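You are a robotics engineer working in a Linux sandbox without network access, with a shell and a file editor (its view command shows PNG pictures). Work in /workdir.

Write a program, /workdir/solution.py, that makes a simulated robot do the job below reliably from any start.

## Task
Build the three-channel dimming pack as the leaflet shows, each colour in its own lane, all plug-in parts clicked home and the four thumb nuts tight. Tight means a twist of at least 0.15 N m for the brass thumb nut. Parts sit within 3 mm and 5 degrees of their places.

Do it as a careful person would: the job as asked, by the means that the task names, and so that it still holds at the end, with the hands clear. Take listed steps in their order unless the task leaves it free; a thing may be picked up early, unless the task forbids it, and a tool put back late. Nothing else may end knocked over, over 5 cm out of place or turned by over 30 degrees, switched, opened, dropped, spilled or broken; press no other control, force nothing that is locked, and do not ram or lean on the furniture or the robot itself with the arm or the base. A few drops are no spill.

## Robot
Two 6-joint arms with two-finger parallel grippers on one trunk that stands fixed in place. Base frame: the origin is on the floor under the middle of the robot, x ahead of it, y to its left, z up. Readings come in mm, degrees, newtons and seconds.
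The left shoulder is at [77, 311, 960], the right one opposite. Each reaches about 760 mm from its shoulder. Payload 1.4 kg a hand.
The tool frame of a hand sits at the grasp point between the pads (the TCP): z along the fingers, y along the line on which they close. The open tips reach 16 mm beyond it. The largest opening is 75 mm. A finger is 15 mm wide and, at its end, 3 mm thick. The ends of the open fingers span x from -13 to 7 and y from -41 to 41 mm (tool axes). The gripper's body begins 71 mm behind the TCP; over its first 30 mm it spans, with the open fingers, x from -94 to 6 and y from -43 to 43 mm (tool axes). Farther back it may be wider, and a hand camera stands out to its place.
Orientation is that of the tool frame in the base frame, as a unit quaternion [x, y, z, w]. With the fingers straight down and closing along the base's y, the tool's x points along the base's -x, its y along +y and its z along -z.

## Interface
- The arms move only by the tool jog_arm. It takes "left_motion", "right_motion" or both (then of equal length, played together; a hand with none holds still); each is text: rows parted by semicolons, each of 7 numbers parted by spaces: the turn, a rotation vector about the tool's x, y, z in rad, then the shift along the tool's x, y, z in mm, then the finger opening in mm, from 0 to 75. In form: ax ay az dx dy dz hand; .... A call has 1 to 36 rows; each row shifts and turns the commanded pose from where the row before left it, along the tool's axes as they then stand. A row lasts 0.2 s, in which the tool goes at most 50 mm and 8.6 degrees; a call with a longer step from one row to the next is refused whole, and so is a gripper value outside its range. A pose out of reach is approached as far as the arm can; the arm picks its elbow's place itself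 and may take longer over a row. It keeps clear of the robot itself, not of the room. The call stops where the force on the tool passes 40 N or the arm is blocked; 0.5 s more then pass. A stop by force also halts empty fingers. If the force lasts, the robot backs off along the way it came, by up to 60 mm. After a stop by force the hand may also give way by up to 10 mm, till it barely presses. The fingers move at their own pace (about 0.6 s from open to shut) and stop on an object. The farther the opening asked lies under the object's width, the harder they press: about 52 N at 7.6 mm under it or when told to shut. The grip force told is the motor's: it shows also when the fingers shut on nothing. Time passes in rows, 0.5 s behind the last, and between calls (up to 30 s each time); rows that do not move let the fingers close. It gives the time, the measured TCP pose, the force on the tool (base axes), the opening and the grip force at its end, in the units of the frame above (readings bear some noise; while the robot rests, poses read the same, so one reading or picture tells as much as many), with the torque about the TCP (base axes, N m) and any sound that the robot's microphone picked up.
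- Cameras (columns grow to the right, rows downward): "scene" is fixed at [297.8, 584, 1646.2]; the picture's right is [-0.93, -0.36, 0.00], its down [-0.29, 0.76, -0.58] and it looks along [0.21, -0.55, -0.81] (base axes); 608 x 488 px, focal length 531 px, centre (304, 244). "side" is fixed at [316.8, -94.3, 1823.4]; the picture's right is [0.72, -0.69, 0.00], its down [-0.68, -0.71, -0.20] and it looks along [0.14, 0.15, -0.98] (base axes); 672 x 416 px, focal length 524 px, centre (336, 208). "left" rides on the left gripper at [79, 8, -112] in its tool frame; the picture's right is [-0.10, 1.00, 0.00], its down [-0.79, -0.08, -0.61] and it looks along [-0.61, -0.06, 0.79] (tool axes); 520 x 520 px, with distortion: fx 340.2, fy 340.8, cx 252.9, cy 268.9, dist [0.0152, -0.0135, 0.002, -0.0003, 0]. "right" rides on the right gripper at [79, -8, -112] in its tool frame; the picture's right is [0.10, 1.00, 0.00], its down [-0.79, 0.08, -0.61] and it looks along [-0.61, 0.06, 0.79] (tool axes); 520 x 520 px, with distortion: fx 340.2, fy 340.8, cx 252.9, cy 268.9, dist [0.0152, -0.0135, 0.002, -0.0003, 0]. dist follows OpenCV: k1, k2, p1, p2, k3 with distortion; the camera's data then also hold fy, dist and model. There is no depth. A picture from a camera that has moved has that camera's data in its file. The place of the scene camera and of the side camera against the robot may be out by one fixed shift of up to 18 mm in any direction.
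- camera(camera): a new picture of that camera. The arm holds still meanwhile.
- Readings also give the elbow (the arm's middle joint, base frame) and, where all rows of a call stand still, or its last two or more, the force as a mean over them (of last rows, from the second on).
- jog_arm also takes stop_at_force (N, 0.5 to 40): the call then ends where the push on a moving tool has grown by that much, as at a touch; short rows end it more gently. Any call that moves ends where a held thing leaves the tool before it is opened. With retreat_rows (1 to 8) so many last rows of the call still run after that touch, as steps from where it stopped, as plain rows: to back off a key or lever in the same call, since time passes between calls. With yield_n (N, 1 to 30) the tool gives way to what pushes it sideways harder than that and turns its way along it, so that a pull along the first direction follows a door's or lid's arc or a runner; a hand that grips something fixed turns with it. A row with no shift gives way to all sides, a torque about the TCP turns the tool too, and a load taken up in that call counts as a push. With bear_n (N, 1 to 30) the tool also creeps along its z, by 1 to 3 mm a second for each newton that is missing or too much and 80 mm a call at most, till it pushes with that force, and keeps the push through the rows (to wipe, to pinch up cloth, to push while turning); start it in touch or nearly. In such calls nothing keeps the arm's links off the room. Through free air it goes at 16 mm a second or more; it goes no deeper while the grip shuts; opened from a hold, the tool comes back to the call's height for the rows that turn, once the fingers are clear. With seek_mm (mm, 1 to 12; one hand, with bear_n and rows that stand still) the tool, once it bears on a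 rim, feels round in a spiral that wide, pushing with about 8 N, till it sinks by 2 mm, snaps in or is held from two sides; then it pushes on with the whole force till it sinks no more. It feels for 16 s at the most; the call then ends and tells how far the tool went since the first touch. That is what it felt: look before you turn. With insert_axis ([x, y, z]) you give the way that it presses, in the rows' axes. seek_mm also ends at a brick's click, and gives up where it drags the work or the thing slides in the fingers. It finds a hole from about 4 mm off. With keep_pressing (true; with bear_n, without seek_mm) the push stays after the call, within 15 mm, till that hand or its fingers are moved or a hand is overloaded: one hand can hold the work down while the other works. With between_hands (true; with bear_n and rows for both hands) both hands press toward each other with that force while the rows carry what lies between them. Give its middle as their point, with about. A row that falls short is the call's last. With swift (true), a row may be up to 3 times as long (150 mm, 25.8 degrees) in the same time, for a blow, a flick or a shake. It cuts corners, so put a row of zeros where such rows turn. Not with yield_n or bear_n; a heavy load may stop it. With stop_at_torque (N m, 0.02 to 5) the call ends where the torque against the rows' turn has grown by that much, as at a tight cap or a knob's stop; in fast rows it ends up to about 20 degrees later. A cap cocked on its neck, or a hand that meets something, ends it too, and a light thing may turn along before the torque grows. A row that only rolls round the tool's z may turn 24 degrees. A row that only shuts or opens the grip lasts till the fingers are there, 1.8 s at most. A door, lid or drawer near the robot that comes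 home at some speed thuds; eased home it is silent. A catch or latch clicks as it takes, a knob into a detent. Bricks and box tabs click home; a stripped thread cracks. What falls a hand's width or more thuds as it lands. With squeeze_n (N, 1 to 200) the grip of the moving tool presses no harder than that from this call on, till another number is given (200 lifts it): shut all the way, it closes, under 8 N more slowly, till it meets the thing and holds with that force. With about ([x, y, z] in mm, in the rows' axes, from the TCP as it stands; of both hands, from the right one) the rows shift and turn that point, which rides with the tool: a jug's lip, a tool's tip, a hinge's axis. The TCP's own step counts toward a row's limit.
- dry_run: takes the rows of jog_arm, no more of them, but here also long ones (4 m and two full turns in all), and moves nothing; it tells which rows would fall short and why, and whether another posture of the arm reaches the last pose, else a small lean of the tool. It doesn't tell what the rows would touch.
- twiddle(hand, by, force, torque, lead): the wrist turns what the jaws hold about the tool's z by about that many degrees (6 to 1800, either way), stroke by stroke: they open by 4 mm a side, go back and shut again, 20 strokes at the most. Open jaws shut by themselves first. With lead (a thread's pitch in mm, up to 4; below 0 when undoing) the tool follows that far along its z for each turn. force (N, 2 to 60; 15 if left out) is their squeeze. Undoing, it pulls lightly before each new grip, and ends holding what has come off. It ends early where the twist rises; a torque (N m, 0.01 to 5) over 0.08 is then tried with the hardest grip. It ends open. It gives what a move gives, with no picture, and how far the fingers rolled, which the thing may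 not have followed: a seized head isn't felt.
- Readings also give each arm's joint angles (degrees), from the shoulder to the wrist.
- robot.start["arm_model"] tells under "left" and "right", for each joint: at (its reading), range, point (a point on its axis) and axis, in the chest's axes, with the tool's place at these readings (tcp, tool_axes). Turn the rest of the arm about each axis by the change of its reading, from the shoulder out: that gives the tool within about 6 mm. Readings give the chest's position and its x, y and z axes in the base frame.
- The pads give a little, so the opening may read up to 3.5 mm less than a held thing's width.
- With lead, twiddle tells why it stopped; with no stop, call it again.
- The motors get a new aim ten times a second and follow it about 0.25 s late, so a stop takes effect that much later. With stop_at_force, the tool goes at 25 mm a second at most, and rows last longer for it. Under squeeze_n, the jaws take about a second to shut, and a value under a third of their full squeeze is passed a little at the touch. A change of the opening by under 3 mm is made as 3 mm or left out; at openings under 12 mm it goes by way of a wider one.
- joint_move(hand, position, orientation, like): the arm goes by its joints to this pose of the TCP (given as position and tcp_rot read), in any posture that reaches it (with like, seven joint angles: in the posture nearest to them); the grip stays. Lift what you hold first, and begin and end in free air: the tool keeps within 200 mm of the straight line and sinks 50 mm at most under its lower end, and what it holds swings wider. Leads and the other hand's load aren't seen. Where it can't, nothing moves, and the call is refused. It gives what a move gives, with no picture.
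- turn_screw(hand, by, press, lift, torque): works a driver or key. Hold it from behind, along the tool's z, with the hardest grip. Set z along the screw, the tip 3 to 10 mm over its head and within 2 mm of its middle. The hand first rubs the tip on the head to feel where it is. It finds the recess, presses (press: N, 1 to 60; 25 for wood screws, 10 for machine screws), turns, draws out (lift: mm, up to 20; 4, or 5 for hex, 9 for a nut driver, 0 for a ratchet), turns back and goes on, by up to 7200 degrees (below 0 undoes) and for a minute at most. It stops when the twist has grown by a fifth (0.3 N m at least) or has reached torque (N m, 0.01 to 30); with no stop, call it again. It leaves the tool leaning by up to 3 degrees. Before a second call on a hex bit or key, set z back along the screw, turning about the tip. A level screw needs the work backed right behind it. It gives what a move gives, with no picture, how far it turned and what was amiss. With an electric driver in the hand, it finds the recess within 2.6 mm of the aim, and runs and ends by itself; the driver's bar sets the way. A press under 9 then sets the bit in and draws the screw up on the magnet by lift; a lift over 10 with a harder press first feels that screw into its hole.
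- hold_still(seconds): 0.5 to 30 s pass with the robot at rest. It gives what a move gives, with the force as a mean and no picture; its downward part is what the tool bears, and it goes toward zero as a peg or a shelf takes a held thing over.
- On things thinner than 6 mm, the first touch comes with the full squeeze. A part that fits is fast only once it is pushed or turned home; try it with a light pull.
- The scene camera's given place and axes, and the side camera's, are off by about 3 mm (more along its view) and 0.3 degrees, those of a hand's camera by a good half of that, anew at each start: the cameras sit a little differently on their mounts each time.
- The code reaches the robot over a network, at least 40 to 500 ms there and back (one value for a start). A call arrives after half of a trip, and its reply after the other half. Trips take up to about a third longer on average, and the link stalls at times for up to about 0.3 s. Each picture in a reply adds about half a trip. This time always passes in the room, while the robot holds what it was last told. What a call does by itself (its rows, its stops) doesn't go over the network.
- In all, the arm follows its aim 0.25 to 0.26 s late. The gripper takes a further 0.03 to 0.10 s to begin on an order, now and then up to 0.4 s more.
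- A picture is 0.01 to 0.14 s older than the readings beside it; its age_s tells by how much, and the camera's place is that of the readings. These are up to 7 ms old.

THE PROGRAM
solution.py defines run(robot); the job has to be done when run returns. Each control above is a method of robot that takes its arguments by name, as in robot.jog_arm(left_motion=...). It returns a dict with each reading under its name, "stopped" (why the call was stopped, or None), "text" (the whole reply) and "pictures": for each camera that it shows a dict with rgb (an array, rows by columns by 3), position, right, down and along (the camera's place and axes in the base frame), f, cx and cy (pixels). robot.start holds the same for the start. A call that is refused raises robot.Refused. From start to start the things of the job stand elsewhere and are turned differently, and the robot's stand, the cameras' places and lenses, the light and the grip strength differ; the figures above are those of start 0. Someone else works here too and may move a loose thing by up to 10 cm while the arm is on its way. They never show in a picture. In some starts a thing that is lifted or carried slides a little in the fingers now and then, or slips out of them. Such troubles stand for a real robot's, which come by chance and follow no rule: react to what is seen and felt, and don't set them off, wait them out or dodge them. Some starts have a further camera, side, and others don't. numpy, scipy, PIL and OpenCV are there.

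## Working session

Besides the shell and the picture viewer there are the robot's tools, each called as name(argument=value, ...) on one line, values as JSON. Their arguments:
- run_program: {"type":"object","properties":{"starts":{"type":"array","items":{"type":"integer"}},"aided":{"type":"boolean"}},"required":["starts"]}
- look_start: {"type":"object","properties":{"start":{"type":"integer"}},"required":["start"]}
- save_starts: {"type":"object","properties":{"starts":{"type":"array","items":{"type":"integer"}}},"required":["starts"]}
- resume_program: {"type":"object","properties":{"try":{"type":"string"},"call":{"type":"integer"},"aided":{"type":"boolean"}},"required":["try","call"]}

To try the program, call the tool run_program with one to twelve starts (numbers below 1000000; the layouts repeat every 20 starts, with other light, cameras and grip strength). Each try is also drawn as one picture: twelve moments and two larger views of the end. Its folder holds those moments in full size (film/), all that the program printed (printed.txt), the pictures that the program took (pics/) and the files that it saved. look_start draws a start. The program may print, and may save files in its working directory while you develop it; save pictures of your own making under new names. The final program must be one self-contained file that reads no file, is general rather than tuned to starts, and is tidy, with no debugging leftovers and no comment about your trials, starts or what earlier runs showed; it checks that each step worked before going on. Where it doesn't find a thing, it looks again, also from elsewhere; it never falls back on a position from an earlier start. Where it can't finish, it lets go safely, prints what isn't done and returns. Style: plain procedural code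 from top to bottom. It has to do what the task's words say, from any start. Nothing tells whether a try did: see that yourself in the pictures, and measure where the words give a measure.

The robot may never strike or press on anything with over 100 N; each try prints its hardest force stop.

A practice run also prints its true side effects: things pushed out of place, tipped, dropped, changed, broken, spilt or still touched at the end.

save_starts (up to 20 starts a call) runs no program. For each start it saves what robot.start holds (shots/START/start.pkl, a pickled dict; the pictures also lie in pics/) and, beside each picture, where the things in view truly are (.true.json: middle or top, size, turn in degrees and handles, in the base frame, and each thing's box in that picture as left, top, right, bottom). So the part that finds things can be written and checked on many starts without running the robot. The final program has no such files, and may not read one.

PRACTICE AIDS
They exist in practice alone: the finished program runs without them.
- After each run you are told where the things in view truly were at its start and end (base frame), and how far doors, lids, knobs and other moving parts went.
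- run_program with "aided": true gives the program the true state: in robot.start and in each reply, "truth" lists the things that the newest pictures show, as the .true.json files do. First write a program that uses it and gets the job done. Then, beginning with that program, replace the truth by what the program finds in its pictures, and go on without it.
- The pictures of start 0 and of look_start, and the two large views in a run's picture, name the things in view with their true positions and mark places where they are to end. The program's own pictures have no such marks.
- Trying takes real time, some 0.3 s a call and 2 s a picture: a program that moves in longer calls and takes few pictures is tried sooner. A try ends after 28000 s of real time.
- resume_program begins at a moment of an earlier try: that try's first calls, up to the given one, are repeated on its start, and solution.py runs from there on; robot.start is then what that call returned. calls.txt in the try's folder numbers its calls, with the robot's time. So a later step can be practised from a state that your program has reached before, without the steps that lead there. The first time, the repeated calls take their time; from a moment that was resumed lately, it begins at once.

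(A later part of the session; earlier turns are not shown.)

```bash
cd /workdir; cat src/65_find* src/68_stock*
```

```text
# ---------------------------------------------------------------------------------------------------- recognising parts

HIDDEN = 9
OUTWARD = circle(1, 0, count=16)[:, :2]
LIES = np.array([about(2, yaw * DEG) @ Rotation.align_vectors([UP], [unit(np.array(up, float))])[0].as_matrix()
                 for up in itertools.product((0, 1), (0, 1), (1, 0, -1)) if any(up) for yaw in range(0, 360, 30)])


def colour_labels(view):
    """For each pixel 1 + the index of its colour, 0 for mat and wood, or HIDDEN where the hand is."""
    if 'labels' not in view:
        red, green, blue = np.moveaxis(view['image'] / np.float32(state[view['hand']]['grey']) + .025, -1, 0)
        warm, cool = np.log(red / green), np.log(blue / green)
        masks = dict(white=(cool > -.38) & (np.abs(warm - .11) < .14) & ((cool - warm < -.2) & (green > .3) | (green > 1.35)),
                     yellow=(cool < np.maximum(-.3 - 1.25 * warm, -.85)) & (warm > -.15), blue=cool > .2,
                     red=warm > .25 - .8 * np.minimum(cool, 0), green=(warm < -.2) & (cool < .08))
        view['labels'] = np.zeros(warm.shape, np.uint8)
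        for colour, mask in masks.items():
            mask = cv2.medianBlur(np.uint8(mask), 3)
            for way, size in ((cv2.MORPH_OPEN, 5 if colour == 'white' else 3), (cv2.MORPH_CLOSE, 3)):
                mask = cv2.morphologyEx(mask, way, np.ones((size, size)))
            view['labels'][mask > 0] = 1 + COLOURS.index(colour)
        paint_out(view, view['labels'], [(gripper_shape(round(view['gap']))['solids'], view['tool'])], 3)
    return view['labels']


def paint_out(view, labels, things, margin):
    """Marks the (solids, pose) things, and so many pixels round them, as hidden."""
    for solids, pose in things:
        for points in solids:
            points = carry(pose, points)
            if ((points - view['camera'][:3, 3]) @ view['camera'][:3, 2]).min() > 5:
                outline = cv2.convexHull(np.clip(project(view, points), -3000, 3000).round().astype(np.int32))
                cv2.fillConvexPoly(labels, outline, HIDDEN)
                cv2.polylines(labels, [outline], True, HIDDEN, 2 * margin + 1)
    return labels


def labels_at(view, labels, points):
    pixels = project(view, points).round().astype(int)
    inside = ((pixels > 1) & (pixels < np.array(labels.shape[::-1]) - 2)).all(-1)
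    return np.where(inside, labels[pixels[..., 1] * inside, pixels[..., 0] * inside], HIDDEN)


def outline_map(view, colour, others):
    """Signed distance to the outline of a colour's patches, its slopes, and where something else may hide that outline."""
    labels = paint_out(view, colour_labels(view).copy(), others, 0)
    own = np.uint8(labels == 1 + COLOURS.index(colour))
    hidden = cv2.dilate(np.uint8((labels > 0) & (own == 0)), np.ones((5, 5)))
    hidden[[0, 1, -2, -1]] = hidden[:, [0, 1, -2, -1]] = 1
    for outline in cv2.findContours(own, cv2.RETR_CCOMP, cv2.CHAIN_APPROX_SIMPLE)[0]:
        if cv2.contourArea(outline) < 500:
            cv2.fillPoly(own, [outline], 1)
    outside, inside = (np.minimum(cv2.distanceTransform(mask, cv2.DIST_L2, 5), 99) for mask in (1 - own, own))
    distance = cv2.GaussianBlur(outside - inside + own - .5, (0, 0), 1)
    return np.dstack([distance, *np.gradient(distance)[::-1], np.float32(hidden)])


def fit_outlines(views, maps, body, poses, prior):
    """Slides many poses of a convex body onto the outlines. Gives poses, each view's shifts and misfits, best first."""
    start, shifts = poses, np.zeros((len(poses), len(views), 3))
    firmness = np.diag(np.r_[np.zeros(6), np.full(3 * len(views), VIEW_SHIFT ** -2 if len(views) > 1 else 1e4)])
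    firmness[:6, :6] = np.linalg.inv(prior)
    for stage, blur in enumerate((16, 12, 9, 7, 5, 4, 3, 3, 2.5, 2, 2, 1.5, 1.5, 1.5)):
        moves, errors, seen = [], [], []
        for k, (view, outlines) in enumerate(zip(views, maps)):
            corners = carry(poses, body)
            tips = (project(view, corners) @ OUTWARD.T).argmax(1)
            tips = np.take_along_axis(corners, tips[..., None], 1)
            points = np.concatenate([(tips * share + np.roll(tips, 1, 1) * (1 - share)) for share in (.2, .5, .8)], 1)
            local = carry(inverse(view['camera']), points + shifts[:, k, None])
            found = sample(outlines, project(view, points + shifts[:, k, None]))
            pull = np.concatenate([found[..., 1:3], -(found[..., 1:3] * local[..., :2]).sum(-1, keepdims=True) / local[..., 2:]], -1)
            pull = pull * view['focal'][0] / local[..., 2:] @ view['camera'][:3, :3].T
            moves.append(np.concatenate([pull, np.cross(points - poses[:, None, :3, 3], pull),
                                         np.kron(np.arange(len(views)) == k, pull)], -1))
            errors.append(found[..., 0])
            seen.append((found[..., 3] < .5) * np.tile(np.linalg.norm(tips - np.roll(tips, 1, 1), axis=-1) + 2, 3))
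            seen[-1] /= np.tile(np.linalg.norm(tips - np.roll(tips, 1, 1), axis=-1) + 2, 3).sum(1, keepdims=True)
        moves, errors, seen = (np.concatenate(column, 1) for column in (moves, errors, seen))
        nearness = 1 / (1 + (errors / blur) ** 2)
        misfit = .5 + (seen * (.5 - nearness)).sum(1) / len(views) + .004 * (shifts ** 2).sum(-1).mean(1)
        weighted = np.swapaxes(moves * (40 * seen * nearness ** 2 / blur ** 2)[..., None], 1, 2)
        home = np.hstack([step_between(poses, start), -shifts.reshape(len(poses), -1)])
        damping = np.diag(np.r_[np.zeros(3), np.full(3, 1e4 if stage < 2 else 4), np.zeros(3 * len(views))])
        steps = np.linalg.solve(weighted @ moves + firmness + damping, (home @ firmness)[..., None] - weighted @ errors[..., None])[..., 0]
        order = np.argsort(misfit)[:None if stage < 5 else 50]
        poses, shifts, start = nudged(poses, steps[:, :6])[order], (shifts + steps[:, 6:].reshape(shifts.shape))[order], start[order]
    return poses, shifts, misfit[order]


def shifted(views, shifts):
    return [dict(view, camera=frame(-shift) @ view['camera'], tool=frame(-shift) @ view['tool']) for view, shift in zip(views, shifts)]


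def common_shift(views, point, shifts):
    """The one shift that best stands for the views' own, which count only across their lines of sight."""
    sights = unit(np.array([view['camera'][:3, 3] for view in views]) - point)
    across = np.eye(3) - .97 * sights[:, :, None] * sights[:, None]
    return np.linalg.solve(across.sum(0), (across @ shifts[..., None]).sum(0))[:, 0]


def mark_evidence(views, name, pose, blockers):
    """From -1 to 1: whether the kind's marks show where the pose puts them. 0 where no view faces them."""
    votes, weights = [0.], [.15]
    for view, mark in itertools.product(views, KINDS[name]['marks']):
        spot = carry(pose, [mark])
        facing = unit(view['camera'][:3, 3] - spot[0]) @ pose[:3, 2] * np.sign(mark[2])
        if facing > .2 and in_sight(view, spot, blockers)[0]:
            face = [0, 0, np.clip(mark[2], -12 if name == 'dimmer' else -99, 12 if name == 'dimmer' else 99)]
            around = face + circle(1, 0, count=12) * np.where(KINDS[name]['round'], 5.5, KINDS[name]['size'] / 2 - 2.5)
            plain = np.median(np.log(sample(view['image'], project(view, carry(pose, around))) + 8), 0)
            near = np.log(sample(view['image'], project(view, carry(pose, mark + circle(.8, 0, count=6)))) + 8)
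            votes.append(np.clip((np.abs(near - plain).max() - .42) / .2, -1, 1))
            weights.append(min(facing, .5) ** 2 * 4)
    return float(np.dot(votes, weights) / sum(weights))


def ground_under(point):
    """Height of the mat or the table under a point."""
    local = carry(inverse(state['station']), [point])[0, :2]
    on_mat = ((local > MAT[:, :2].min(0)) & (local < MAT[:, :2].max(0))).all()
    return BOARD_Z - (MAT_DROP if on_mat else TABLE_DROP)


def levelled(name, pose, within=7 * DEG):
    """The pose with a face, or a round body's side, made level; None if it leans more than that."""
    up = pose[2, :3]
    if KINDS[name]['round'] and abs(up[2]) < .7:
        target = unit(up * [1, 1, 0])
    else:
        target = np.sign(up) * (np.arange(3) == np.abs(up).argmax())
    axis = np.cross(target, up)
    return pose @ frame(turn=rotation(unit(axis) * math.asin(np.linalg.norm(axis)))) if up @ target > math.cos(within) else None


def same_lie(name, first, second):
    alike = np.abs((first[:3, :3] * second[:3, :3]).sum(0)) > .94
    return first[:3, 2] @ second[:3, 2] > .94 and (KINDS[name]['round'] or alike.all()) and np.linalg.norm(first[:3, 3] - second[:3, 3]) < 6


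def blockers_of(part=None):
    return [(CASE, state['case'])] + [(other['shape'], other['pose']) for other in state['parts'] if other is not part]


def identify(views, colour, point, names):
    """The likeliest part of that colour near the point, as a dict with its kind, pose and score."""
    views = sorted((view for view in views if labels_at(view, colour_labels(view), point) != HIDDEN),
                   key=lambda view: np.linalg.norm(view['camera'][:3, 3] - point))[:6]
    if len(views) < 2:
        return None
    others = [(shape, pose) for shape, pose in blockers_of() if np.linalg.norm(pose[:3, 3] - point) < np.abs(shape['corners']).max() + 80]
    maps = [outline_map(view, colour, [(shape['solids'], pose) for shape, pose in others]) for view in views]
    options = []
    for name in names:
        kept = []
        for pose, shifts, misfit in zip(*fit_outlines(views, maps, KINDS[name]['body'], frame(point, LIES), spread(10, 40))):
            if len(kept) < 8 and not any(same_lie(name, pose, other) for *_, other in kept):
                kept.append((misfit, name, shifts, pose))
        options += kept
    options.sort(key=lambda option: option[0])
    found = []
    for misfit, name, shifts, pose in [option for option in options if option[0] < options[0][0] + .15][:8]:
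        shape, level = KINDS[name]['shape'], levelled(name, pose, 12 * DEG)
        for start, lean in [(pose, 4)] + ([] if level is None else [(level, .3)]):
            fit = fit_edges(shifted(views, shifts), shape, start, spread(1, (lean, lean, 3)), others, (3, 2.5), 6)
            marks = mark_evidence(shifted(views, shifts + fit['shifts']), name, fit['pose'], others)
            placed = frame(common_shift(views, point, shifts + fit['shifts'])) @ fit['pose']
            sunk = ground_under(placed[:3, 3]) - carry(placed, shape['corners'])[:, 2].min()
            resting = lean < 1 and abs(sunk) < 4
            found.append(dict(kind=name, colour=colour, shape=shape, pose=raised(placed, .5 * sunk * resting), resting=resting,
                              #D marks=marks, misfit=misfit, match=fit['match'], sunk=sunk,
                              score=fit['match'] - misfit + .15 * marks + .06 * resting - .02 * max(sunk - 4, 0)))
    found.sort(key=lambda part: -part['score'])
    rivals = [part['score'] for part in found if part['kind'] != found[0]['kind'] or part['pose'][:3, 2] @ found[0]['pose'][:3, 2] < .8]
    return dict(found[0], lead=found[0]['score'] - max(rivals, default=-1))


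def strange_spots(views):
    """Places, with their colours, where the views agree on something that is not known yet. Clearest first."""
    xs, ys, zs = np.arange(-244, 230, 4.), np.arange(-500, 500, 4.), np.array([5, 16, 25, 34]) - TABLE_DROP
    points = np.stack(np.meshgrid(xs, ys, zs, indexing='ij'), -1).reshape(-1, 3)
    open_floor = (points[:, 0] < 132) | (np.abs(points[:, 1] + 10) > 255) & (points[:, 1] < 430)
    points = carry(state['station'], points)
    votes = np.zeros((HIDDEN + 1, len(points)), np.float32)
    known = [([block(136, 236, -MAT_DROP, RIM)], state['case'])] + obstacles()[2:]
    for view in views:
        votes[labels_at(view, paint_out(view, colour_labels(view).copy(), known, 4), points), np.arange(len(points))] += 1
    spots = []
    for index, colour in enumerate(COLOURS):
        share = open_floor * votes[index + 1] / (votes[:HIDDEN].sum(0) + .7)
        share = cv2.GaussianBlur(share.reshape(len(xs), len(ys), len(zs)), (0, 0), .8).ravel()
        places, share = points[share > .42], share[share > .42]
        while len(places):
            middle = places[share.argmax()]
            for _ in range(4):
                near = np.linalg.norm(places - middle, axis=1) < (13 if colour == 'yellow' else 20)
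                middle = np.average(places[near], 0, (share[near] - .4) ** 2)
            spots.append((share.max() + near.sum() / 500, colour, middle))
            rest = (np.linalg.norm((places - middle)[:, :2], axis=1) > (17 if colour == 'yellow' else 25)) & (share < share.max())
            places, share = places[rest], share[rest]
    return [spot[1:] for spot in sorted(spots, key=lambda spot: -spot[0])]


# ---------------------------------------------------------------------------------------------------- keeping stock

QUANTITIES = dict(outlet=3, fuse=3, dimmer=1, nut=4, lens=1, knob=1)


def parts_of(name, colour=None):
    return [part for part in state['parts'] if part['kind'] == name and colour in (None, part['colour'])]


def forget(part):
    state['parts'] = [other for other in state['parts'] if other is not part]


def missing(colour):
    """The kinds of which a part of this colour has not been found."""
    return [name for name in KINDS if colour in KINDS[name]['colours'] and len(parts_of(name, colour)) < QUANTITIES[name]]


def nearer_hand(point):
    return min(HANDS, key=lambda hand: np.linalg.norm(SHOULDER[hand] - point))


def close_views(hand, point, angles=((-55, 40), (0, 10), (55, 40)), distance=195):
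    take_turn(hand)
    views = [look_at(hand, point, bearing(hand, point) + turn * DEG, slant * DEG, distance, 75.) for turn, slant in angles]
    return [view for view in views if view]


def examine(colour, point, names, hand=None):
    """Identifies a part from close by, with more views of its top where it could lie either way."""
    hand = hand or nearer_hand(point)
    views = close_views(hand, point)
    part = identify(views, colour, point, names)
    for turn in (0, 180, 90, 270):
        if not part or part['score'] < -.15 or part['lead'] > .1 and part['score'] > .3:
            break
        top = part['pose'][:3, 2]
        view = look_at(hand, part['pose'][:3, 3], math.atan2(-top[1], -top[0]) + turn * DEG, 55 * DEG, 195, 75.)
        views += [view] if view else []
        part = identify(views, colour, part['pose'][:3, 3], names) or part
    return dict(part, examined=True) if part and part['score'] > 0 else None


def take_stock(views):
    """Adds the parts that the views show and that are not known yet."""
    for closely in (False, True):
        for colour, point in strange_spots(views)[:40 if not closely else 12]:
            taken = any(np.linalg.norm(part['pose'][:3, 3] - point) < 13 for part in state['parts'])
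            if missing(colour) and not taken:
                part = examine(colour, point, missing(colour)) if closely else identify(views, colour, point, missing(colour))
                if part and (closely or part['score'] > .25 and (part['lead'] > .1 or part['kind'] != 'dimmer')):
                    state['parts'].append(part)
        if not any(missing(colour) for colour in COLOURS):
            return


def find_plate(views):
    """Finds the plate by its red and blue rings."""
    rings = {'red': [], 'blue': []}
    for view, colour in itertools.product(views, rings):
        mask = np.uint8(colour_labels(view) == 1 + COLOURS.index(colour))
        for outline in cv2.findContours(mask, cv2.RETR_LIST, cv2.CHAIN_APPROX_NONE)[0]:
            points = on_level(view, outline[:, 0], BOARD_Z + 4)
            radii = np.linalg.norm(points - points.mean(0), axis=1)
            if 14 < radii.mean() < 24 and radii.std() < 1.1:
                rings[colour].append((view, points.mean(0)))
    for (view, red), (other, blue) in itertools.product(*rings.values()):
        if view is other and abs(np.linalg.norm(red - blue) - 124) < 8:
            pose = frame((red + blue) / 2, about(2, math.atan2(blue[0] - red[0], red[1] - blue[1]))) @ frame([35, 0, 0])
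            fit = fit_edges([view], PLATE, pose, spread(3, 1), (), (10, 4, 2.5), 30)
            if fit['match'] > .55:
                state['parts'].append(dict(kind='plate', colour='black', shape=PLATE, pose=fit['pose']))
                return


def survey(hand, spots):
    take_turn(hand)
    views = []
    for x, y, turn, slant in spots:
        point = carry(state['station'], [[x, y, -MAT_DROP]])[0]
        views.append(look_at(hand, point, bearing(hand, point) + turn * DEG, slant * DEG, 300, 75.))
    return [view for view in views if view]


def survey_all():
    """Looks over the whole mat with both hands."""
    near, far = ((-165, -45, 25), (-165, 45, 25), (-70, 0, 5)), ((50, -35, 30), (50, 35, 30))
    views = survey('right', [(x, y, turn, slant) for y in (-330, -170) for x, turn, slant in near + far[:1]])
    views += survey('left', [(x, y, turn, slant) for y in (0, 170, 340) for x, turn, slant in near + far * (y > 0)])
    if not parts_of('plate'):
        find_plate(views)
    take_stock(views)
```

```bash
cd /workdir; cat src/70_grasp* src/75_handle*
```

```text
# ---------------------------------------------------------------------------------------------------- choosing grasps

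PINCH = np.array([-1., 0., 8.])
PAD = np.array([[x, 0, z] for x in np.arange(-7.5, 6, 1.5) for z in np.arange(-9, 14, 1.5)])
HALF_TURN = frame(turn=about(2, np.array([0, math.pi])))
OPENING, APPROACH, NO = 9., 26., -1e3


def grasps_of(name):
    """Tool poses in a part's frame, with the widths gripped, a merit, and a family that tells axis and angle."""
    if ('grasps', name) not in state:
        size, is_round, found = KINDS[name]['size'], KINDS[name]['round'], []
        for axis in (1,) if is_round else (1, 0):
            half = np.array([3.5 if is_round else size[1 - axis] / 2, size[2] / 2])
            offsets = [(u, 0, v) for u in np.arange(-6, 7, 2) for v in np.arange(-4, 5) * max(half[1] / 4, 2)]
            angles = np.repeat(np.arange(-180, 180, 4), len(offsets))
            poses = frame(np.tile(offsets, (90, 1)), tool_turn(0., angles * DEG)) @ frame(-PINCH)
            pads = carry(poses, PAD)[..., ::2]
            touch = (np.abs(pads) < half - .7).all(-1)
            share = touch.sum(1) * 1.5 ** 2 / min(170, 4 * (half - .7).prod())
            middle = (pads * touch[..., None]).sum(1) / np.maximum(touch.sum(1), 1)[:, None]
            merit = 2 * np.minimum(share, 1) - np.abs(middle) @ [.1, .03] - .4 * (size[axis] < 15)
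            keep = share > .36
            found.append((frame(turn=about(2, (1 - axis) * math.pi / 2)) @ poses[keep], np.full(keep.sum(), size[axis]),
                          merit[keep], angles[keep] + 1000 * axis))
        state['grasps', name] = dict(zip(('poses', 'widths', 'merits', 'families'), map(np.concatenate, zip(*found))))
    return state['grasps', name]


def symmetries(name):
    return frame(turn=about(2, np.arange(0, 360, 12) * DEG)) if KINDS[name]['round'] else HALF_TURN


def room_at(poses, gaps, tops):
    """Clearance of the open hand at each pose, over a height map or else over level ground at height 0."""
    room = np.zeros(len(poses))
    for gap in np.unique(gaps):
        points = hand_points(gap)
        for chunk in np.array_split(np.flatnonzero(gaps == gap), 1 + len(poses) // 2000):
            room[chunk] = clearance(tops, poses[chunk], points) if tops is not None else (poses[chunk, 2, :3] @ points.T).min(1) + poses[chunk, 2, 3]
    return room


def ease(hand, poses, gaps, tops, wanted=True):
    """How well the hand can take each pose: about 0 at best, NO where it can't. Without a hand, reach is not checked."""
    scores, gaps = np.full(poses.shape[:-2], NO), np.broadcast_to(gaps, poses.shape[:-2])
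    able = (poses[..., 2, 2] < -.55) & (np.abs(poses[..., 2, 1]) < .8) & wanted
    slack = np.full(able.sum(), 99.)
    if hand:
        slack = np.minimum(joint_slack(hand, poses[able]), joint_slack(hand, raised(poses[able], APPROACH)))
    able[able], slack = slack > 2, slack[slack > 2]
    room = room_at(poses[able], gaps[able], tops)
    merit = -np.maximum(1 - slack / 12, 0) ** 2 - np.maximum(1 - room / 4, 0) - .8 * (1 + poses[able][:, 2, 2])
    scores[able] = np.where(room > 1.2, merit, NO)
    return scores


def ease_at_seat(hand, poses, gaps, tops, wanted):
    """The same where a part is fitted: there the camera should look from above, and the arm should be short."""
    tilt = np.arcsin(-poses[..., 2, 0].clip(-1, 1)) / DEG
    reach = np.linalg.norm(poses[..., :2, 3] - SHOULDER[hand][:2], axis=-1)
    return ease(hand, poses, gaps, tops, wanted) - np.maximum((tilt - 12) / 20, 0) ** 2 - np.maximum((reach - 400) / 160, 0) ** 2


def best_of_families(scores, families, count):
    """Indices of the best feasible grasps, one of each family, spread over the families."""
    order = np.argsort(-scores)
    order = order[scores[order] > NO / 2]
    order = order[np.sort(np.unique(families[order], return_index=True)[1])]
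    return order if len(order) <= count else order[np.sort(np.unique(families[order] // 16, return_index=True)[1])][:count]


def grounded(name, turn):
    """The part with that turn, its lowest point at height 0."""
    pose = frame(turn=turn)
    return raised(pose, -carry(pose, KINDS[name]['shape']['corners'])[..., 2].min(-1))


def setting_down(name, rest):
    """For each grasp: how well it sets the part down in a resting pose, and the tool's pose for that.

    Where the hand can't lean far enough, the part is let go a little tipped and falls the rest of the way.
    """
    grasps = grasps_of(name)
    axes = (rest @ grasps['poses'])[:, :3, 1]
    tips = np.array([0, 3, -3, 6, -6, 9, -9, 12, -12, 15, -15])[:, None] * DEG
    turns = rotation((tips[..., None] * axes).reshape(-1, 3)).reshape(len(tips), -1, 3, 3) @ rest[:3, :3]
    tools = raised(grounded(name, turns), .6) @ grasps['poses']
    scores = ease(None, tools, grasps['widths'] + OPENING, None, np.abs(axes[:, 2]) < .1) - (tips / (11 * DEG)) ** 2
    return scores.max(0), np.take_along_axis(tools, scores.argmax(0)[None, :, None, None], 0)[0]


def free_places(part):
    """Frames on the mat, turned every way, with nothing close by."""
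    spots = np.array([[x, y, -MAT_DROP] for x in np.arange(-170, 90, 26) for y in np.arange(-350, 350, 28)])
    spots = frame(carry(state['station'], spots))
    spots = spots[clearance(height_map(obstacles([part]), 4), spots, np.vstack([circle(r, 1, count=16) for r in (0, 14, 28)])) > 0]
    return (spots[:, None] @ frame(turn=about(2, np.arange(0, 360, 20) * DEG))).reshape(-1, 4, 4)


def plan_staging(part, now, rest, wanted, tops):
    """The best way to set the part down, in a resting pose, where a wanted grasp can take it up again."""
    grasps, places = grasps_of(part['kind']), free_places(part)
    gaps = grasps['widths'] + OPENING
    setting, tools = setting_down(part['kind'], rest)
    takes, puts = np.full(len(places), NO), []
    for hand in HANDS:
        for turned in rest @ HALF_TURN:
            scores = wanted[hand] + grasps['merits'] + ease(None, turned @ grasps['poses'], gaps, None, wanted[hand] > NO / 2)
            for k in best_of_families(scores, grasps['families'], 5):
                takes = np.maximum(takes, scores[k] + ease(hand, places @ turned @ grasps['poses'][k], gaps[k], tops, takes < scores[k]))
    for hand in HANDS:
        scores = now[hand].max(0) + grasps['merits'] + setting
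        for k in best_of_families(scores, grasps['families'], 6):
            total = scores[k] + takes + ease(hand, places @ tools[k], gaps[k], tops, takes > NO / 2)
            total -= np.linalg.norm(places[:, :3, 3] - part['pose'][:3, 3], axis=1) / 1500
            puts.append((total.max(), hand, k, places[total.argmax()]))
    score, hand, k, place = max(puts, key=lambda put: put[0], default=(NO,) * 4)
    if score < NO / 2:
        return None
    turned = symmetries(part['kind'])[now[hand][:, k].argmax()]
    return dict(score=score, hand=hand, turned=turned, grasp=grasps['poses'][k], width=grasps['widths'][k],
                release=place @ tools[k] @ inverse(grasps['poses'][k]), rest=place @ rest)


def plan_move(part, seat):
    """How to bring a part to its seat, or a step nearer to it: a plan with a release pose is such a step."""
    name, grasps = part['kind'], grasps_of(part['kind'])
    turns, tops = symmetries(name)[:, None], height_map(obstacles([part]))
    now = {hand: ease(hand, part['pose'] @ turns @ grasps['poses'], grasps['widths'] + OPENING, tops) for hand in HANDS}
    on_axis = (grasps['poses'][:, 2, 2] < -.999) & (np.abs(grasps['poses'][:, 0, 3]) < 1.5)
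    there = {hand: ease_at_seat(hand, seat @ turns @ grasps['poses'], grasps['widths'] + 5, tops, on_axis | (name != 'nut'))
             for hand in HANDS}
    totals = {hand: now[hand].max(0) + there[hand].max(0) + grasps['merits'] for hand in HANDS}
    hand = max(HANDS, key=lambda hand: totals[hand].max())
    k = totals[hand].argmax()
    direct = dict(score=totals[hand][k], hand=hand, turned=turns[now[hand][:, k].argmax(), 0], grasp=grasps['poses'][k],
                  width=grasps['widths'][k], seat=seat @ turns[there[hand][:, k].argmax(), 0])
    ideal = max((there[hand] + grasps['merits']).max() for hand in HANDS)
    if direct['score'] > -1.5 and there[hand][:, k].max() + grasps['merits'][k] > ideal - .9:
        return direct
    upright = grounded(name, np.eye(3))
    plan = plan_staging(part, now, upright, {hand: there[hand].max(0) for hand in HANDS}, tops)
    if direct['score'] > NO / 2 and not (plan and plan['score'] > 1 and not part.get('staged')):
        return direct
    if plan:
        return plan
    uprighting = dict.fromkeys(HANDS, setting_down(name, upright)[0])
    plans = [plan_staging(part, now, grounded(name, about(axis, side * math.pi / 2)), uprighting, tops)
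             for axis in ((1,) if KINDS[name]['round'] else (0, 1)) for side in (-1, 1)]
    return max(filter(None, plans), key=lambda plan: plan['score'], default=None)


# ---------------------------------------------------------------------------------------------------- handling parts

RUN_UP = 18.


def turned_spread(turn, covariance):
    """A covariance given in a frame's axes, in outer axes."""
    both = np.kron(np.eye(2), turn)
    return both @ covariance @ both.T


def refit(view, part, pose, *priors):
    """The pose at which one view shows a part, or None. Each further prior is looser, and has to fit clearly better."""
    others = [(shape, place) for shape, place in blockers_of(part)
              if np.linalg.norm(place[:3, 3] - pose[:3, 3]) < np.abs(shape['corners']).max() + 80]
    if part['kind'] == 'plate':
        fit = fit_edges([view], PLATE, pose, priors[-1], (), (14, 5, 2.5), 40)
        #D log('    refit plate match %.2f n %d'%(fit['match'],fit['count']),step_between(pose,fit['pose'])/U6)
        return fit['pose'] if fit['match'] > .45 else None
    in_front = [(shape['solids'], place) for shape, place in others] if 'grip' not in part else []
    outlines, body, fits = [outline_map(view, part['colour'], in_front)], KINDS[part['kind']]['body'], []
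    for rank, prior in enumerate(priors):
        guess = fit_outlines([view], outlines, body, pose[None], prior)[0][0]
        for fit in (fit_edges([view], part['shape'], pose, prior, others, (10, 4, 2.5), 24),
                    fit_edges([view], part['shape'], pose, prior, others, (4, 2.5), 1, guess)):
            misfit = fit_outlines([view], outlines, body, fit['pose'][None], spread(.01, .01))[2][0]
            fits.append(dict(fit, score=fit['match'] - misfit - .12 * rank))
    fit = max(fits, key=lambda fit: fit['score'])
    labels = labels_at(view, colour_labels(view), carry(fit['pose'], .6 * body))
    coloured = (labels == 1 + COLOURS.index(part['colour'])).sum() / max((labels != HIDDEN).sum(), 1)
    #D log('    refit',part['kind'],np.array([f['score'] for f in fits]),'match %.2f n %d col %.2f'%(fit['match'],fit['count'],coloured),step_between(pose,fit['pose'])/U6)
    return fit['pose'] if fit['match'] > (.35 if coloured > .5 else .55) else None


def check_grip(view, doubt=.25):
    """Makes sure that the part is still held, and measures whether it has slid in the fingers."""
    part, turn = state[view['hand']]['held'], view['tool'][:3, :3]
    if abs(view['gap'] - part['gap']) > 3:
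        raise Trouble(f'the {part["kind"]} has slipped')
    steady = turned_spread(turn, spread(doubt, (.1, 2 * doubt, .1)))
    slid = turned_spread(turn, spread((1.5, doubt, 1.5), (.1, 6, .1))) + spread((0, 0, 3), 0)
    pose = refit(view, part, view['tool'] @ part['grip'], steady, slid)
    if pose is not None:
        part['grip'] = inverse(view['tool']) @ pose


def creep(hand, goal, within=.6, pace=.3):
    """Goes straight to a goal close by, and settles there."""
    if np.linalg.norm(tool_pose(hand)[:3, 3] - goal[:3, 3]) > 4:
        follow(hand, straight(hand, tool_pose(hand), goal), pace)
    settle(hand, goal, within)
    #D log('    creep',step_between(tool_pose(hand),goal)/U6)


def pick(part, plan):
    """Takes a part up from where it lies."""
    hand, hold = plan['hand'], plan['turned'] @ plan['grasp']
    take_turn(hand)
    travel(hand, raised(part['pose'] @ hold, APPROACH), min(plan['width'] + OPENING, 75.))
    lean = .5 if part['resting'] else 2
    pose = refit(look(hand), part, part['pose'], spread((3, 3, 1.5), (lean, lean, 3)))
    if pose is None:
        raise Trouble(f'the {part["kind"]} is no longer there')
    part['pose'] = pose
    creep(hand, raised(pose @ hold, APPROACH), 1.5)
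    creep(hand, pose @ hold, .8)
    gap = set_gap(hand, 0)
    #D log('    shut',gap,'for',plan['width'],reading(hand,'grasp_force'))
    if not -4.5 < gap - plan['width'] < 2.5:
        raise Trouble(f'the fingers missed the {part["kind"]}')
    forget(part)
    landed = carry(inverse(pose @ hold), [tool_pose(hand)[:3, 3]])[0]
    part.update(grip=frame(-landed * [1, 0, 1]) @ inverse(plan['grasp']), gap=gap)
    state[hand]['held'] = part
    follow(hand, straight(hand, tool_pose(hand), raised(pose @ hold, APPROACH)), .3)
    check_grip(look(hand), .9)


def let_go(hand, pose, opening):
    """Opens the fingers, notes where the part stays, and draws the hand up."""
    part = state[hand].pop('held')
    del part['grip']
    part['pose'] = pose
    set_gap(hand, reading(hand, 'finger_gap') + opening)
    follow(hand, straight(hand, tool_pose(hand), raised(tool_pose(hand), APPROACH)), .3)
    state['parts'].append(part)


def set_down(plan):
    """Puts the held part on the mat, to be taken again in another way."""
    hand = plan['hand']
    part = state[hand]['held']
    travel(hand, raised(plan['release'] @ inverse(part['grip']), 14))
    check_grip(look(hand))
    creep(hand, raised(plan['release'] @ inverse(part['grip']), -1.2), 1.5)
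    part.update(examined=False, staged=True, resting=True)
    let_go(hand, plan['rest'], OPENING + 3)


def deflection(hand, force, point, torque=(0, 0, 0)):
    """How far past their place the joints must be aimed to exert a force at a point, and a torque in N mm."""
    return arm_jacobian(hand, read_joints(hand), point).T @ np.r_[force, torque] / STIFFNESS * 1.07


def move_case(pose):
    """Notes that the case, with all that is fitted to it, stands elsewhere."""
    pose = case_pose([*pose[:2, 3], rotation_vector(pose[:3, :3])[2]])
    for part in state['parts']:
        if part.get('fitted'):
            part['pose'] = pose @ inverse(state['case']) @ part['pose']
    state['case'] = pose


def see_case(view):
    """The pose at which a view shows the case, going by the plate once that is on."""
    held, plate = state[view['hand']].get('held'), next((part for part in parts_of('plate') if part.get('fitted')), None)
    blockers = blockers_of(plate)[1:] + ([(held['shape'], view['tool'] @ held['grip'])] if held else [])
    shape, place = (PLATE, PLATE_SEAT) if plate else (CASE, np.eye(4))
    for shift, reaches, tries in ((2.5, (10, 5, 3), 20), (8, (30, 8, 3), 150)):
        prior = spread((shift, shift, 2.5), (.4, .4, shift / 3))
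        fit = fit_edges([view], shape, state['case'] @ place, prior, blockers, reaches, tries)
        #D log('    case match %.2f n %d'%(fit['match'],fit['count']),step_between(state['case']@place,fit['pose'])/U6)
        if fit['count'] > 60 and fit['match'] > .52:
            move_case(fit['pose'] @ inverse(place))
            return fit['pose'] @ inverse(place)
    raise Trouble('the case could not be made out')


def come_down(hand, goal, bias, depth=0.):
    """Descends evenly on the goal, aimed off by a bias, and on past it by a depth."""
    joints = straight(hand, raised(nudged(goal, bias), RUN_UP), raised(nudged(goal, bias), -depth))
    top = readings_for(hand, raised(nudged(goal, bias), RUN_UP))
    lag = state[hand]['droop'] + FRICTION * np.clip((joints[-1] - top) / (.8 * DEG), -1, 1)
    rows = [paced(hand, [state[hand]['aim'], top + state[hand]['droop']], .4), paced(hand, np.vstack([top, joints]) + lag, .13)]
    if not play(hand, np.vstack(rows)):
        raise Trouble(f'the {hand} arm was stopped: {state["reply"]["stopped"]}')


def sight_seat(hand, seat):
    """Where one view shows a seat, and the step from there to the held part."""
    view = look(hand)
    check_grip(view)
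    seen = (state['case'] if state[hand]['held']['kind'] == 'plate' else see_case(view)) @ seat
    return seen, step_between(seen, view['tool'] @ state[hand]['held']['grip'])


def line_up(hand, seat, height):
    """Rehearses the descent on a seat, by views that show both part and seat.

    Gives the seat as these views place it, and the bias with which the tool has to be aimed.
    """
    part, seen, bias = state[hand]['held'], state['case'] @ seat, np.zeros(6)
    travel(hand, raised(seen, height + RUN_UP) @ inverse(part['grip']))
    for count in range(1, 6):
        goal = raised(seen, height + 3 * (count == 1)) @ inverse(part['grip'])
        come_down(hand, goal, bias)
        miss = step_between(tool_pose(hand), goal)
        bias += miss * (.9, .55, .45, .45, .45)[count - 1]
        now, off = sight_seat(hand, seat)
        seen = nudged(seen, step_between(seen, now) / min(count, 2))
        #D log('    line_up miss',miss/U6,'off',off/U6)
        if count > 1 and np.linalg.norm(miss[:2]) < 1.3:
            break
    return seen, bias
```

```bash
cd /workdir; cat src/80_plug* src/84_plate* src/86_nuts*; echo ------; cat dev/hooks.py dev/x3.py dev/x4.py
```

```text
# ---------------------------------------------------------------------------------------------------- plugging in

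def rock(hand, point, force):
    """Bears down lightly and twists to and fro, so that a part finds its way past the chamfers."""
    joints, start = read_joints(hand), state[hand]['aim']
    push = deflection(hand, -UP, point)
    twist = np.linalg.solve(arm_jacobian(hand, joints, point), np.r_[0, 0, 0, 0, 0, DEG])
    loads = [(.3, 0), (.6, 0), (1, 1.5), (1, 3), (1, 0), (1, -3), (1, -1.5), (1, 2), (1, -1), (1, 0), (.5, 0)]
    play(hand, [start + share * force * push + angle * twist for share, angle in loads])


def press(hand, point, force):
    """Pushes straight down at a point and eases off again. Tells whether something snapped home."""
    arm, push = state[hand], deflection(hand, -UP, point)
    rest = read_joints(hand) + arm['droop']
    full, state['sounds'] = rest + force * push, ''
    play(hand, np.vstack([paced(hand, [arm['aim'], full], .6), full, paced(hand, [full, rest + 2 * push], .8)]))
    #D log('    press',force,'J2 %.1f'%(force*push[1]/DEG),state['sounds'])
    return 'snap' in state['sounds'] or 'click' in state['sounds']


def press_home(hand, point):
    """Presses harder and harder, as far as the arm can."""
    most = min(38., 11.3 * DEG / abs(deflection(hand, -UP, point)[1]))
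    #D return any(press(hand, point, force) for force in [*np.arange(8,most,3),most])
    return any(press(hand, point, force) for force in (.6 * most, .8 * most, most))


def relax(hand):
    """Takes the load off the arm, so that it stays where it is when the fingers open."""
    play(hand, paced(hand, [state[hand]['aim'], read_joints(hand) + state[hand]['droop']], .4))


def plug_in(plan, mouth):
    """Lowers the held part into its seat, whose mouth lies so far above it, and presses it home."""
    hand, seat = plan['hand'], inverse(state['case']) @ plan['seat']
    part = state[hand]['held']
    seen, bias = line_up(hand, seat, mouth + 3.5)
    for attempt in range(8):
        come_down(hand, raised(seen, mouth + 3.5) @ inverse(part['grip']), bias, 9.)
        rock(hand, seen[:3, 3], 5.)
        now, off = sight_seat(hand, seat)
        #D log('  LANDED',part['kind'],off/U6)
        if off[2] < mouth - .5 or attempt % 2 and np.linalg.norm(off[:2]) < 2:
            if press_home(hand, now[:3, 3]):
                #D log('  HOME',part['kind'],sight_seat(hand, seat)[1]/U6)
                relax(hand)
                part['fitted'] = True
                return let_go(hand, state['case'] @ seat, 7)
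            if off[2] < mouth - 1.5:
                break
        seen = now
        bias[:2] -= .6 * np.clip(off[:2], -3, 3)
    raise Trouble(f'the {part["kind"]} did not go home')


# ---------------------------------------------------------------------------------------------------- the face plate

HANDLE_SPAN, HANDLE_BAR = 68., 25.


def plate_grasp(*poses):
    """The best grasp across both handles that works with the plate at each of the poses."""
    plate = parts_of('plate')[0]
    tilts = np.arange(-20, 46, 3) * DEG
    grasps = frame([4, 0, HANDLE_BAR - 2], tool_turn(0., tilts)) @ frame(-PINCH)
    maps = [height_map(obstacles([plate]) + [(PLATE['solids'], pose)], 1) for pose in poses]
    scores = {hand: sum(ease(hand, pose @ grasps, 75., tops) for pose, tops in zip(poses, maps)) for hand in HANDS}
    hand = max(HANDS, key=lambda hand: scores[hand].max())
    if scores[hand].max() < NO / 2:
        raise Trouble('the plate is out of reach')
    return dict(hand=hand, turned=np.eye(4), grasp=grasps[scores[hand].argmax()], width=HANDLE_SPAN)


def stir(hand, point, force, radius):
    """Bears down lightly and circles, with a twist to and fro, so that pegs find their holes."""
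    joints, arm = read_joints(hand), state[hand]
    rest = joints + arm['droop'] + deflection(hand, -force * UP, point)
    phase = np.arange(1, 33) * 2 * math.pi / 9
    swell = radius * np.sin(np.arange(1, 33) * math.pi / 32) ** .7
    steps = np.column_stack([swell * np.cos(phase), swell * np.sin(phase), np.zeros((32, 3)), swell * np.sin(phase * 1.62) * .3 * DEG])
    play(hand, np.vstack([(arm['aim'] + rest) / 2, rest + steps @ np.linalg.inv(arm_jacobian(hand, joints, point)).T]))


def fit_plate():
    """Lowers the plate over the dimmers' shafts and the studs."""
    plate = parts_of('plate')[0]
    plan = plate_grasp(plate['pose'], state['case'] @ PLATE_SEAT)
    hand = plan['hand']
    take_turn(hand)
    travel(hand, raised(state['case'] @ PLATE_SEAT @ plan['grasp'], 25.), 75.)
    see_case(look(hand))
    pick(plate, plan)
    seen, bias = line_up(hand, PLATE_SEAT, 24.)
    #D checkpoint('plate hover')
    come_down(hand, raised(seen, 24.) @ inverse(plate['grip']), bias, 20.)
    for radius in (3, 3, 5, 5, 7, 7, 9, 9, 11):
        off = step_between(seen, tool_pose(hand) @ plate['grip'])
        #D log('  PLATE',off/U6,reading(hand,'wrist_force')); look(hand)
        if off[2] < 2.5:
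            break
        stir(hand, seen[:3, 3], 3., radius)
    else:
        raise Trouble('the plate did not go down')
    press(hand, seen[:3, 3], 8.)
    relax(hand)
    #D log('  PLATE END',step_between(seen, tool_pose(hand) @ plate['grip'])/U6)
    plate['fitted'] = True
    let_go(hand, state['case'] @ PLATE_SEAT, 9)
    see_case(look(hand))


# ---------------------------------------------------------------------------------------------------- the thumb nuts

THREAD, STROKE, PINCH_OVER_NUT, NUT_OPENING = 6.5, 130 * DEG, 3., 36.


def stroke_yaws(hand, seat):
    """Headings of the upright tool through one clockwise stroke round a nut, as long as the arm can make it."""
    yaws = bearing(hand, seat[:3, 3]) + np.arange(115, -116, -5) * DEG
    poses = nut_grasps(seat, yaws)
    able = np.minimum(joint_slack(hand, poses), joint_slack(hand, raised(poses, APPROACH))) > 4
    crooks = arm_joints(hand, poses)[:, 2]
    runs = [(j - i + 4 * min(crooks[i:j].min(), 0), i, j) for i in range(len(yaws))
            for j in range(i + 8, min(i + round(STROKE / (5 * DEG)), len(yaws) - 1) + 2) if able[i:j].all()]
    _, first, last = max(runs, default=(0, 0, 0))
    return yaws[first:last]


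def nut_grasps(seat, yaws):
    return frame(seat[:3, 3] + PINCH_OVER_NUT * UP, tool_turn(yaws, 0.)) @ frame(-PINCH)


def swing(hand, poses, gap, load=0., **options):
    """Sets the fingers, then takes the tool briskly through poses, bearing down by a load."""
    joints = readings_for(hand, poses)
    drag = FRICTION * np.clip(np.gradient(joints, axis=0) / (.1 * DEG), -1, 1)
    aims = joints + state[hand]['droop'] + drag + deflection(hand, -load * UP, poses[0, :3, 3])
    rows = np.vstack([state[hand]['aim'], paced(hand, np.vstack([state[hand]['aim'], aims]), 1.7)])
    return play(hand, rows, [gap] * len(rows), swift=True, **options)


------
import pickle, os, sys, time, traceback
np.set_printoptions(precision=2,suppress=True,linewidth=220)
U6=np.array([1,1,1,DEG,DEG,DEG])
START=int(os.getcwd().split('start')[-1].split('_')[0]) if 'start' in os.getcwd() else 0
DBG=dict(n=0,tag='',calls=0)
class Counting:
    def __init__(s,robot): s.r=robot; s.start=robot.start; s.Refused=robot.Refused
    def __getattr__(s,name):
        f=getattr(s.r,name)
        def g(*a,**k):
            DBG['calls']+=1; r=f(*a,**k)
            if name!='camera':
                t=r['text']; snd=[l for l in t.split('\n') if any(w in l.lower() for w in ('sound','heard','click','thud','crack','microphone'))]
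                if snd or r['stopped']: log('  !!',name,r['stopped'],snd)
            return r
        return g
def look(camera):
    r=state['robot'].camera(camera=camera); state['sounds']+=r['text'].partition('heard:')[2]; p=r['pictures'][camera]; v=make_view(p,camera if camera in HANDS else None); DBG['n']+=1; v['n']=DBG['n']
    q=dict(p); q['rgb']=cv2.imencode('.png',p['rgb'])[1]
    slim=lambda x:x and {k:w for k,w in x.items() if k!='shape'}
    extra=dict(parts=[slim(x) for x in state['parts']],held=slim(state[camera].get('held')),grey=state[camera].get('grey'),doubt=state.get('doubt'),numbers=state['numbers']) if v['hand'] else None
    pickle.dump(dict(p=q,hand=v['hand'],gap=v.get('gap'),joints=v.get('joints'),tag=DBG['tag'],extra=extra,terms=state[camera]['terms'] if v['hand'] else None,mount=state[camera]['mount'] if v['hand'] else None,case=state.get('case'),clock=state['reply']['clock']),open(f"v{DBG['n']:04d}.pkl",'wb'))
    return v
def shape_of(part): return PLATE if part['kind']=='plate' else KINDS[part['kind']]['shape']
def checkpoint(name=''):
    S={k:v for k,v in state.items() if k!='robot' and not isinstance(k,tuple)}; S['reply']={k:v for k,v in state['reply'].items() if k!='pictures'}
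    pickle.dump((S,dict(DBG)),open(f"ck{DBG['calls']}.pkl",'wb')); log('CK',DBG['calls'],name)
def resume(robot):
    """True if the try is a resumed one; the state is then loaded."""
    if robot.start.get('clock',1)==0: return False
    run,call=open('/workdir/tmp/resume.txt').read().split()
    S,D=pickle.load(open(f'/workdir/runs/{run}/ck{call}.pkl','rb')); state.clear(); state.update(S); DBG.update(D); state['robot']=robot
    for p in state['parts']+[state[h]['held'] for h in HANDS if state[h].get('held')]: p['shape']=shape_of(p)
    return True
_log=open('log.txt','a',buffering=1)
def log(*a): print(f"[{state['reply'].get('clock',0):.0f} c{DBG['calls']} v{DBG['n']}]",*a,file=_log)
def tiltyaw(T): return 't%.0f y%.0f'%(math.asin(np.clip(T[2,0],-1,1))/DEG*-1, math.atan2(-T[0,1],T[1,1])/DEG)
def brief(p): return f"{p['colour']} {p['kind']} {carry(inverse(state['case']),[p['pose'][:3,3]])[0].round(1)} tilt {math.acos(np.clip(p['pose'][2,2],-1,1))/DEG:.0f}"+''.join(f' {k} {p[k]:.2f}' for k in ('score','lead','marks','sunk') if k in p)
_resume=resume
def resume(robot):
    ok=_resume(robot)
    if ok: state.setdefault('station',state['case']); state.setdefault('sounds','')
    return ok
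def seat_of(name,y): return state['case']@frame([SOCKETS[name][0],y,KINDS[name]['size'][2]/2])
def run(robot):
    robot=Counting(robot)
    if not resume(robot):
        DBG['tag']='cal'; begin(robot); checkpoint('calibrated'); log(state['numbers'][42:])
        DBG['tag']='survey'; survey_all()
        for p in state['parts']: log(brief(p))
        checkpoint('surveyed')
    DBG['tag']='work'
    for name in ('outlet','fuse','dimmer'):
        for y,c in list(zip(LANES,LANE_COLOURS))[::-1]:
            seat=seat_of(name,y)
            if any(p.get('fitted') and np.linalg.norm(p['pose'][:3,3]-seat[:3,3])<5 for p in state['parts']): continue
            part=[p for p in parts_of(name,c if name=='dimmer' else None) if not p.get('fitted')][-1]
            for step in range(4):
                if not part.get('examined'):
                    forget(part); new=examine(part['colour'],part['pose'][:3,3],[name])
                    if new is None:
                        log('LOST',brief(part)); survey_all(); part=[p for p in parts_of(name,c if name=='dimmer' else None) if not p.get('fitted')][-1]; continue
                    part.update(new); state['parts'].append(part); log('examined',brief(part))
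                plan=plan_move(part,seat); log('plan',plan['hand'],plan['width'],'%.1f'%plan['score'],tiltyaw(part['pose']@plan['turned']@plan['grasp']),'->',tiltyaw(plan.get('seat',plan.get('release'))@plan['grasp']),'seat' in plan)
                pick(part,plan)
                if 'seat' in plan: plug_in(plan,6.8); checkpoint('inserted'); break
                set_down(plan); checkpoint('staged')
def fetch(part,seat):
    name=part['kind']
    for step in range(5):
        if not part.get('examined'):
            forget(part); new=examine(part['colour'],part['pose'][:3,3],[name])
            part.update(new); state['parts'].append(part); log('examined',brief(part))
        plan=plan_move(part,seat); log('plan',plan['hand'],plan['width'],'%.1f'%plan['score'],tiltyaw(part['pose']@plan['turned']@plan['grasp']),'->',tiltyaw(plan.get('seat',plan.get('release'))@plan['grasp']),'seat' in plan,plan['grasp'][:3,3])
        pick(part,plan)
        if 'seat' in plan: return plan
        set_down(plan)
def run(robot):
    robot=Counting(robot); resume(robot)
    parts_of('plate')[0]['resting']=True
    fit_plate(); checkpoint('plate on')
    part=max(parts_of('nut'),key=lambda p:p['pose'][0,3]); 
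    plan=fetch(part,state['case']@frame([53,-103,RIM+3+8.5]))
    hand=plan['hand']; arm=state[hand]
    yaws=stroke_yaws(hand,plan['seat']); log('yaws',yaws[[0,-1]]/DEG)
    seat=inverse(state['case'])@frame(plan['seat'][:3,3],tool_turn(yaws[0],0.)@plan['grasp'][:3,:3].T)
    seen,bias=line_up(hand,seat,10.5); checkpoint('nut hover')
    come_down(hand,raised(seen,10.5)@inverse(part['grip']),bias,7.)
    now,off=sight_seat(hand,seat); log('LANDED',off/U6,reading(hand,'joint angles'))
    rock(hand,seen[:3,3],3.)
    now,off=sight_seat(hand,seat); log('ROCKED',off/U6)
    T=tool_pose(hand); c=(T@part['grip'])[:3,3]
    swing(hand,frame(c,about(2,yaws-yaws[0]))@frame(-c)@T,0.,3.)
    now,off=sight_seat(hand,seat); log('TURNED',off/U6,reading(hand,'torque'),reading(hand,'wrist_force'))
    arm['held']=None; part.pop('grip'); part['pose']=raised(now,6.); bias=np.zeros(3)
    for k in range(24):
        P=nut_grasps(raised(now,max(0,3-k/4)),yaws)
        swing(hand,frame(bias)@P[::-1],NUT_OPENING); miss=step_between(tool_pose(hand),P[0]); bias+=.5*miss[:3]
        txt=''
        if k%3==0:
            v=look(hand); now=see_case(v)@seat; p=refit(v,part,part['pose'],spread((.5,.5,2),.5)); txt='NUT %s'%(None if p is None else step_between(now,p)[:3])
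            if p is not None: part['pose']=frame(p[:3,3],now[:3,:3])
        swing(hand,P,0.,2.,squeeze_n=12)
        log(k,'miss',miss[:3],'end',step_between(tool_pose(hand),P[-1])/U6,'lag %.2f'%((arm['aim'][5]-read_joints(hand)[5])/DEG),reading(hand,'torque'),reading(hand,'finger_gap'),reading(hand,'grasp_force'),txt)
    set_gap(hand,NUT_OPENING,squeeze_n=200); rise(hand); look(hand)
```

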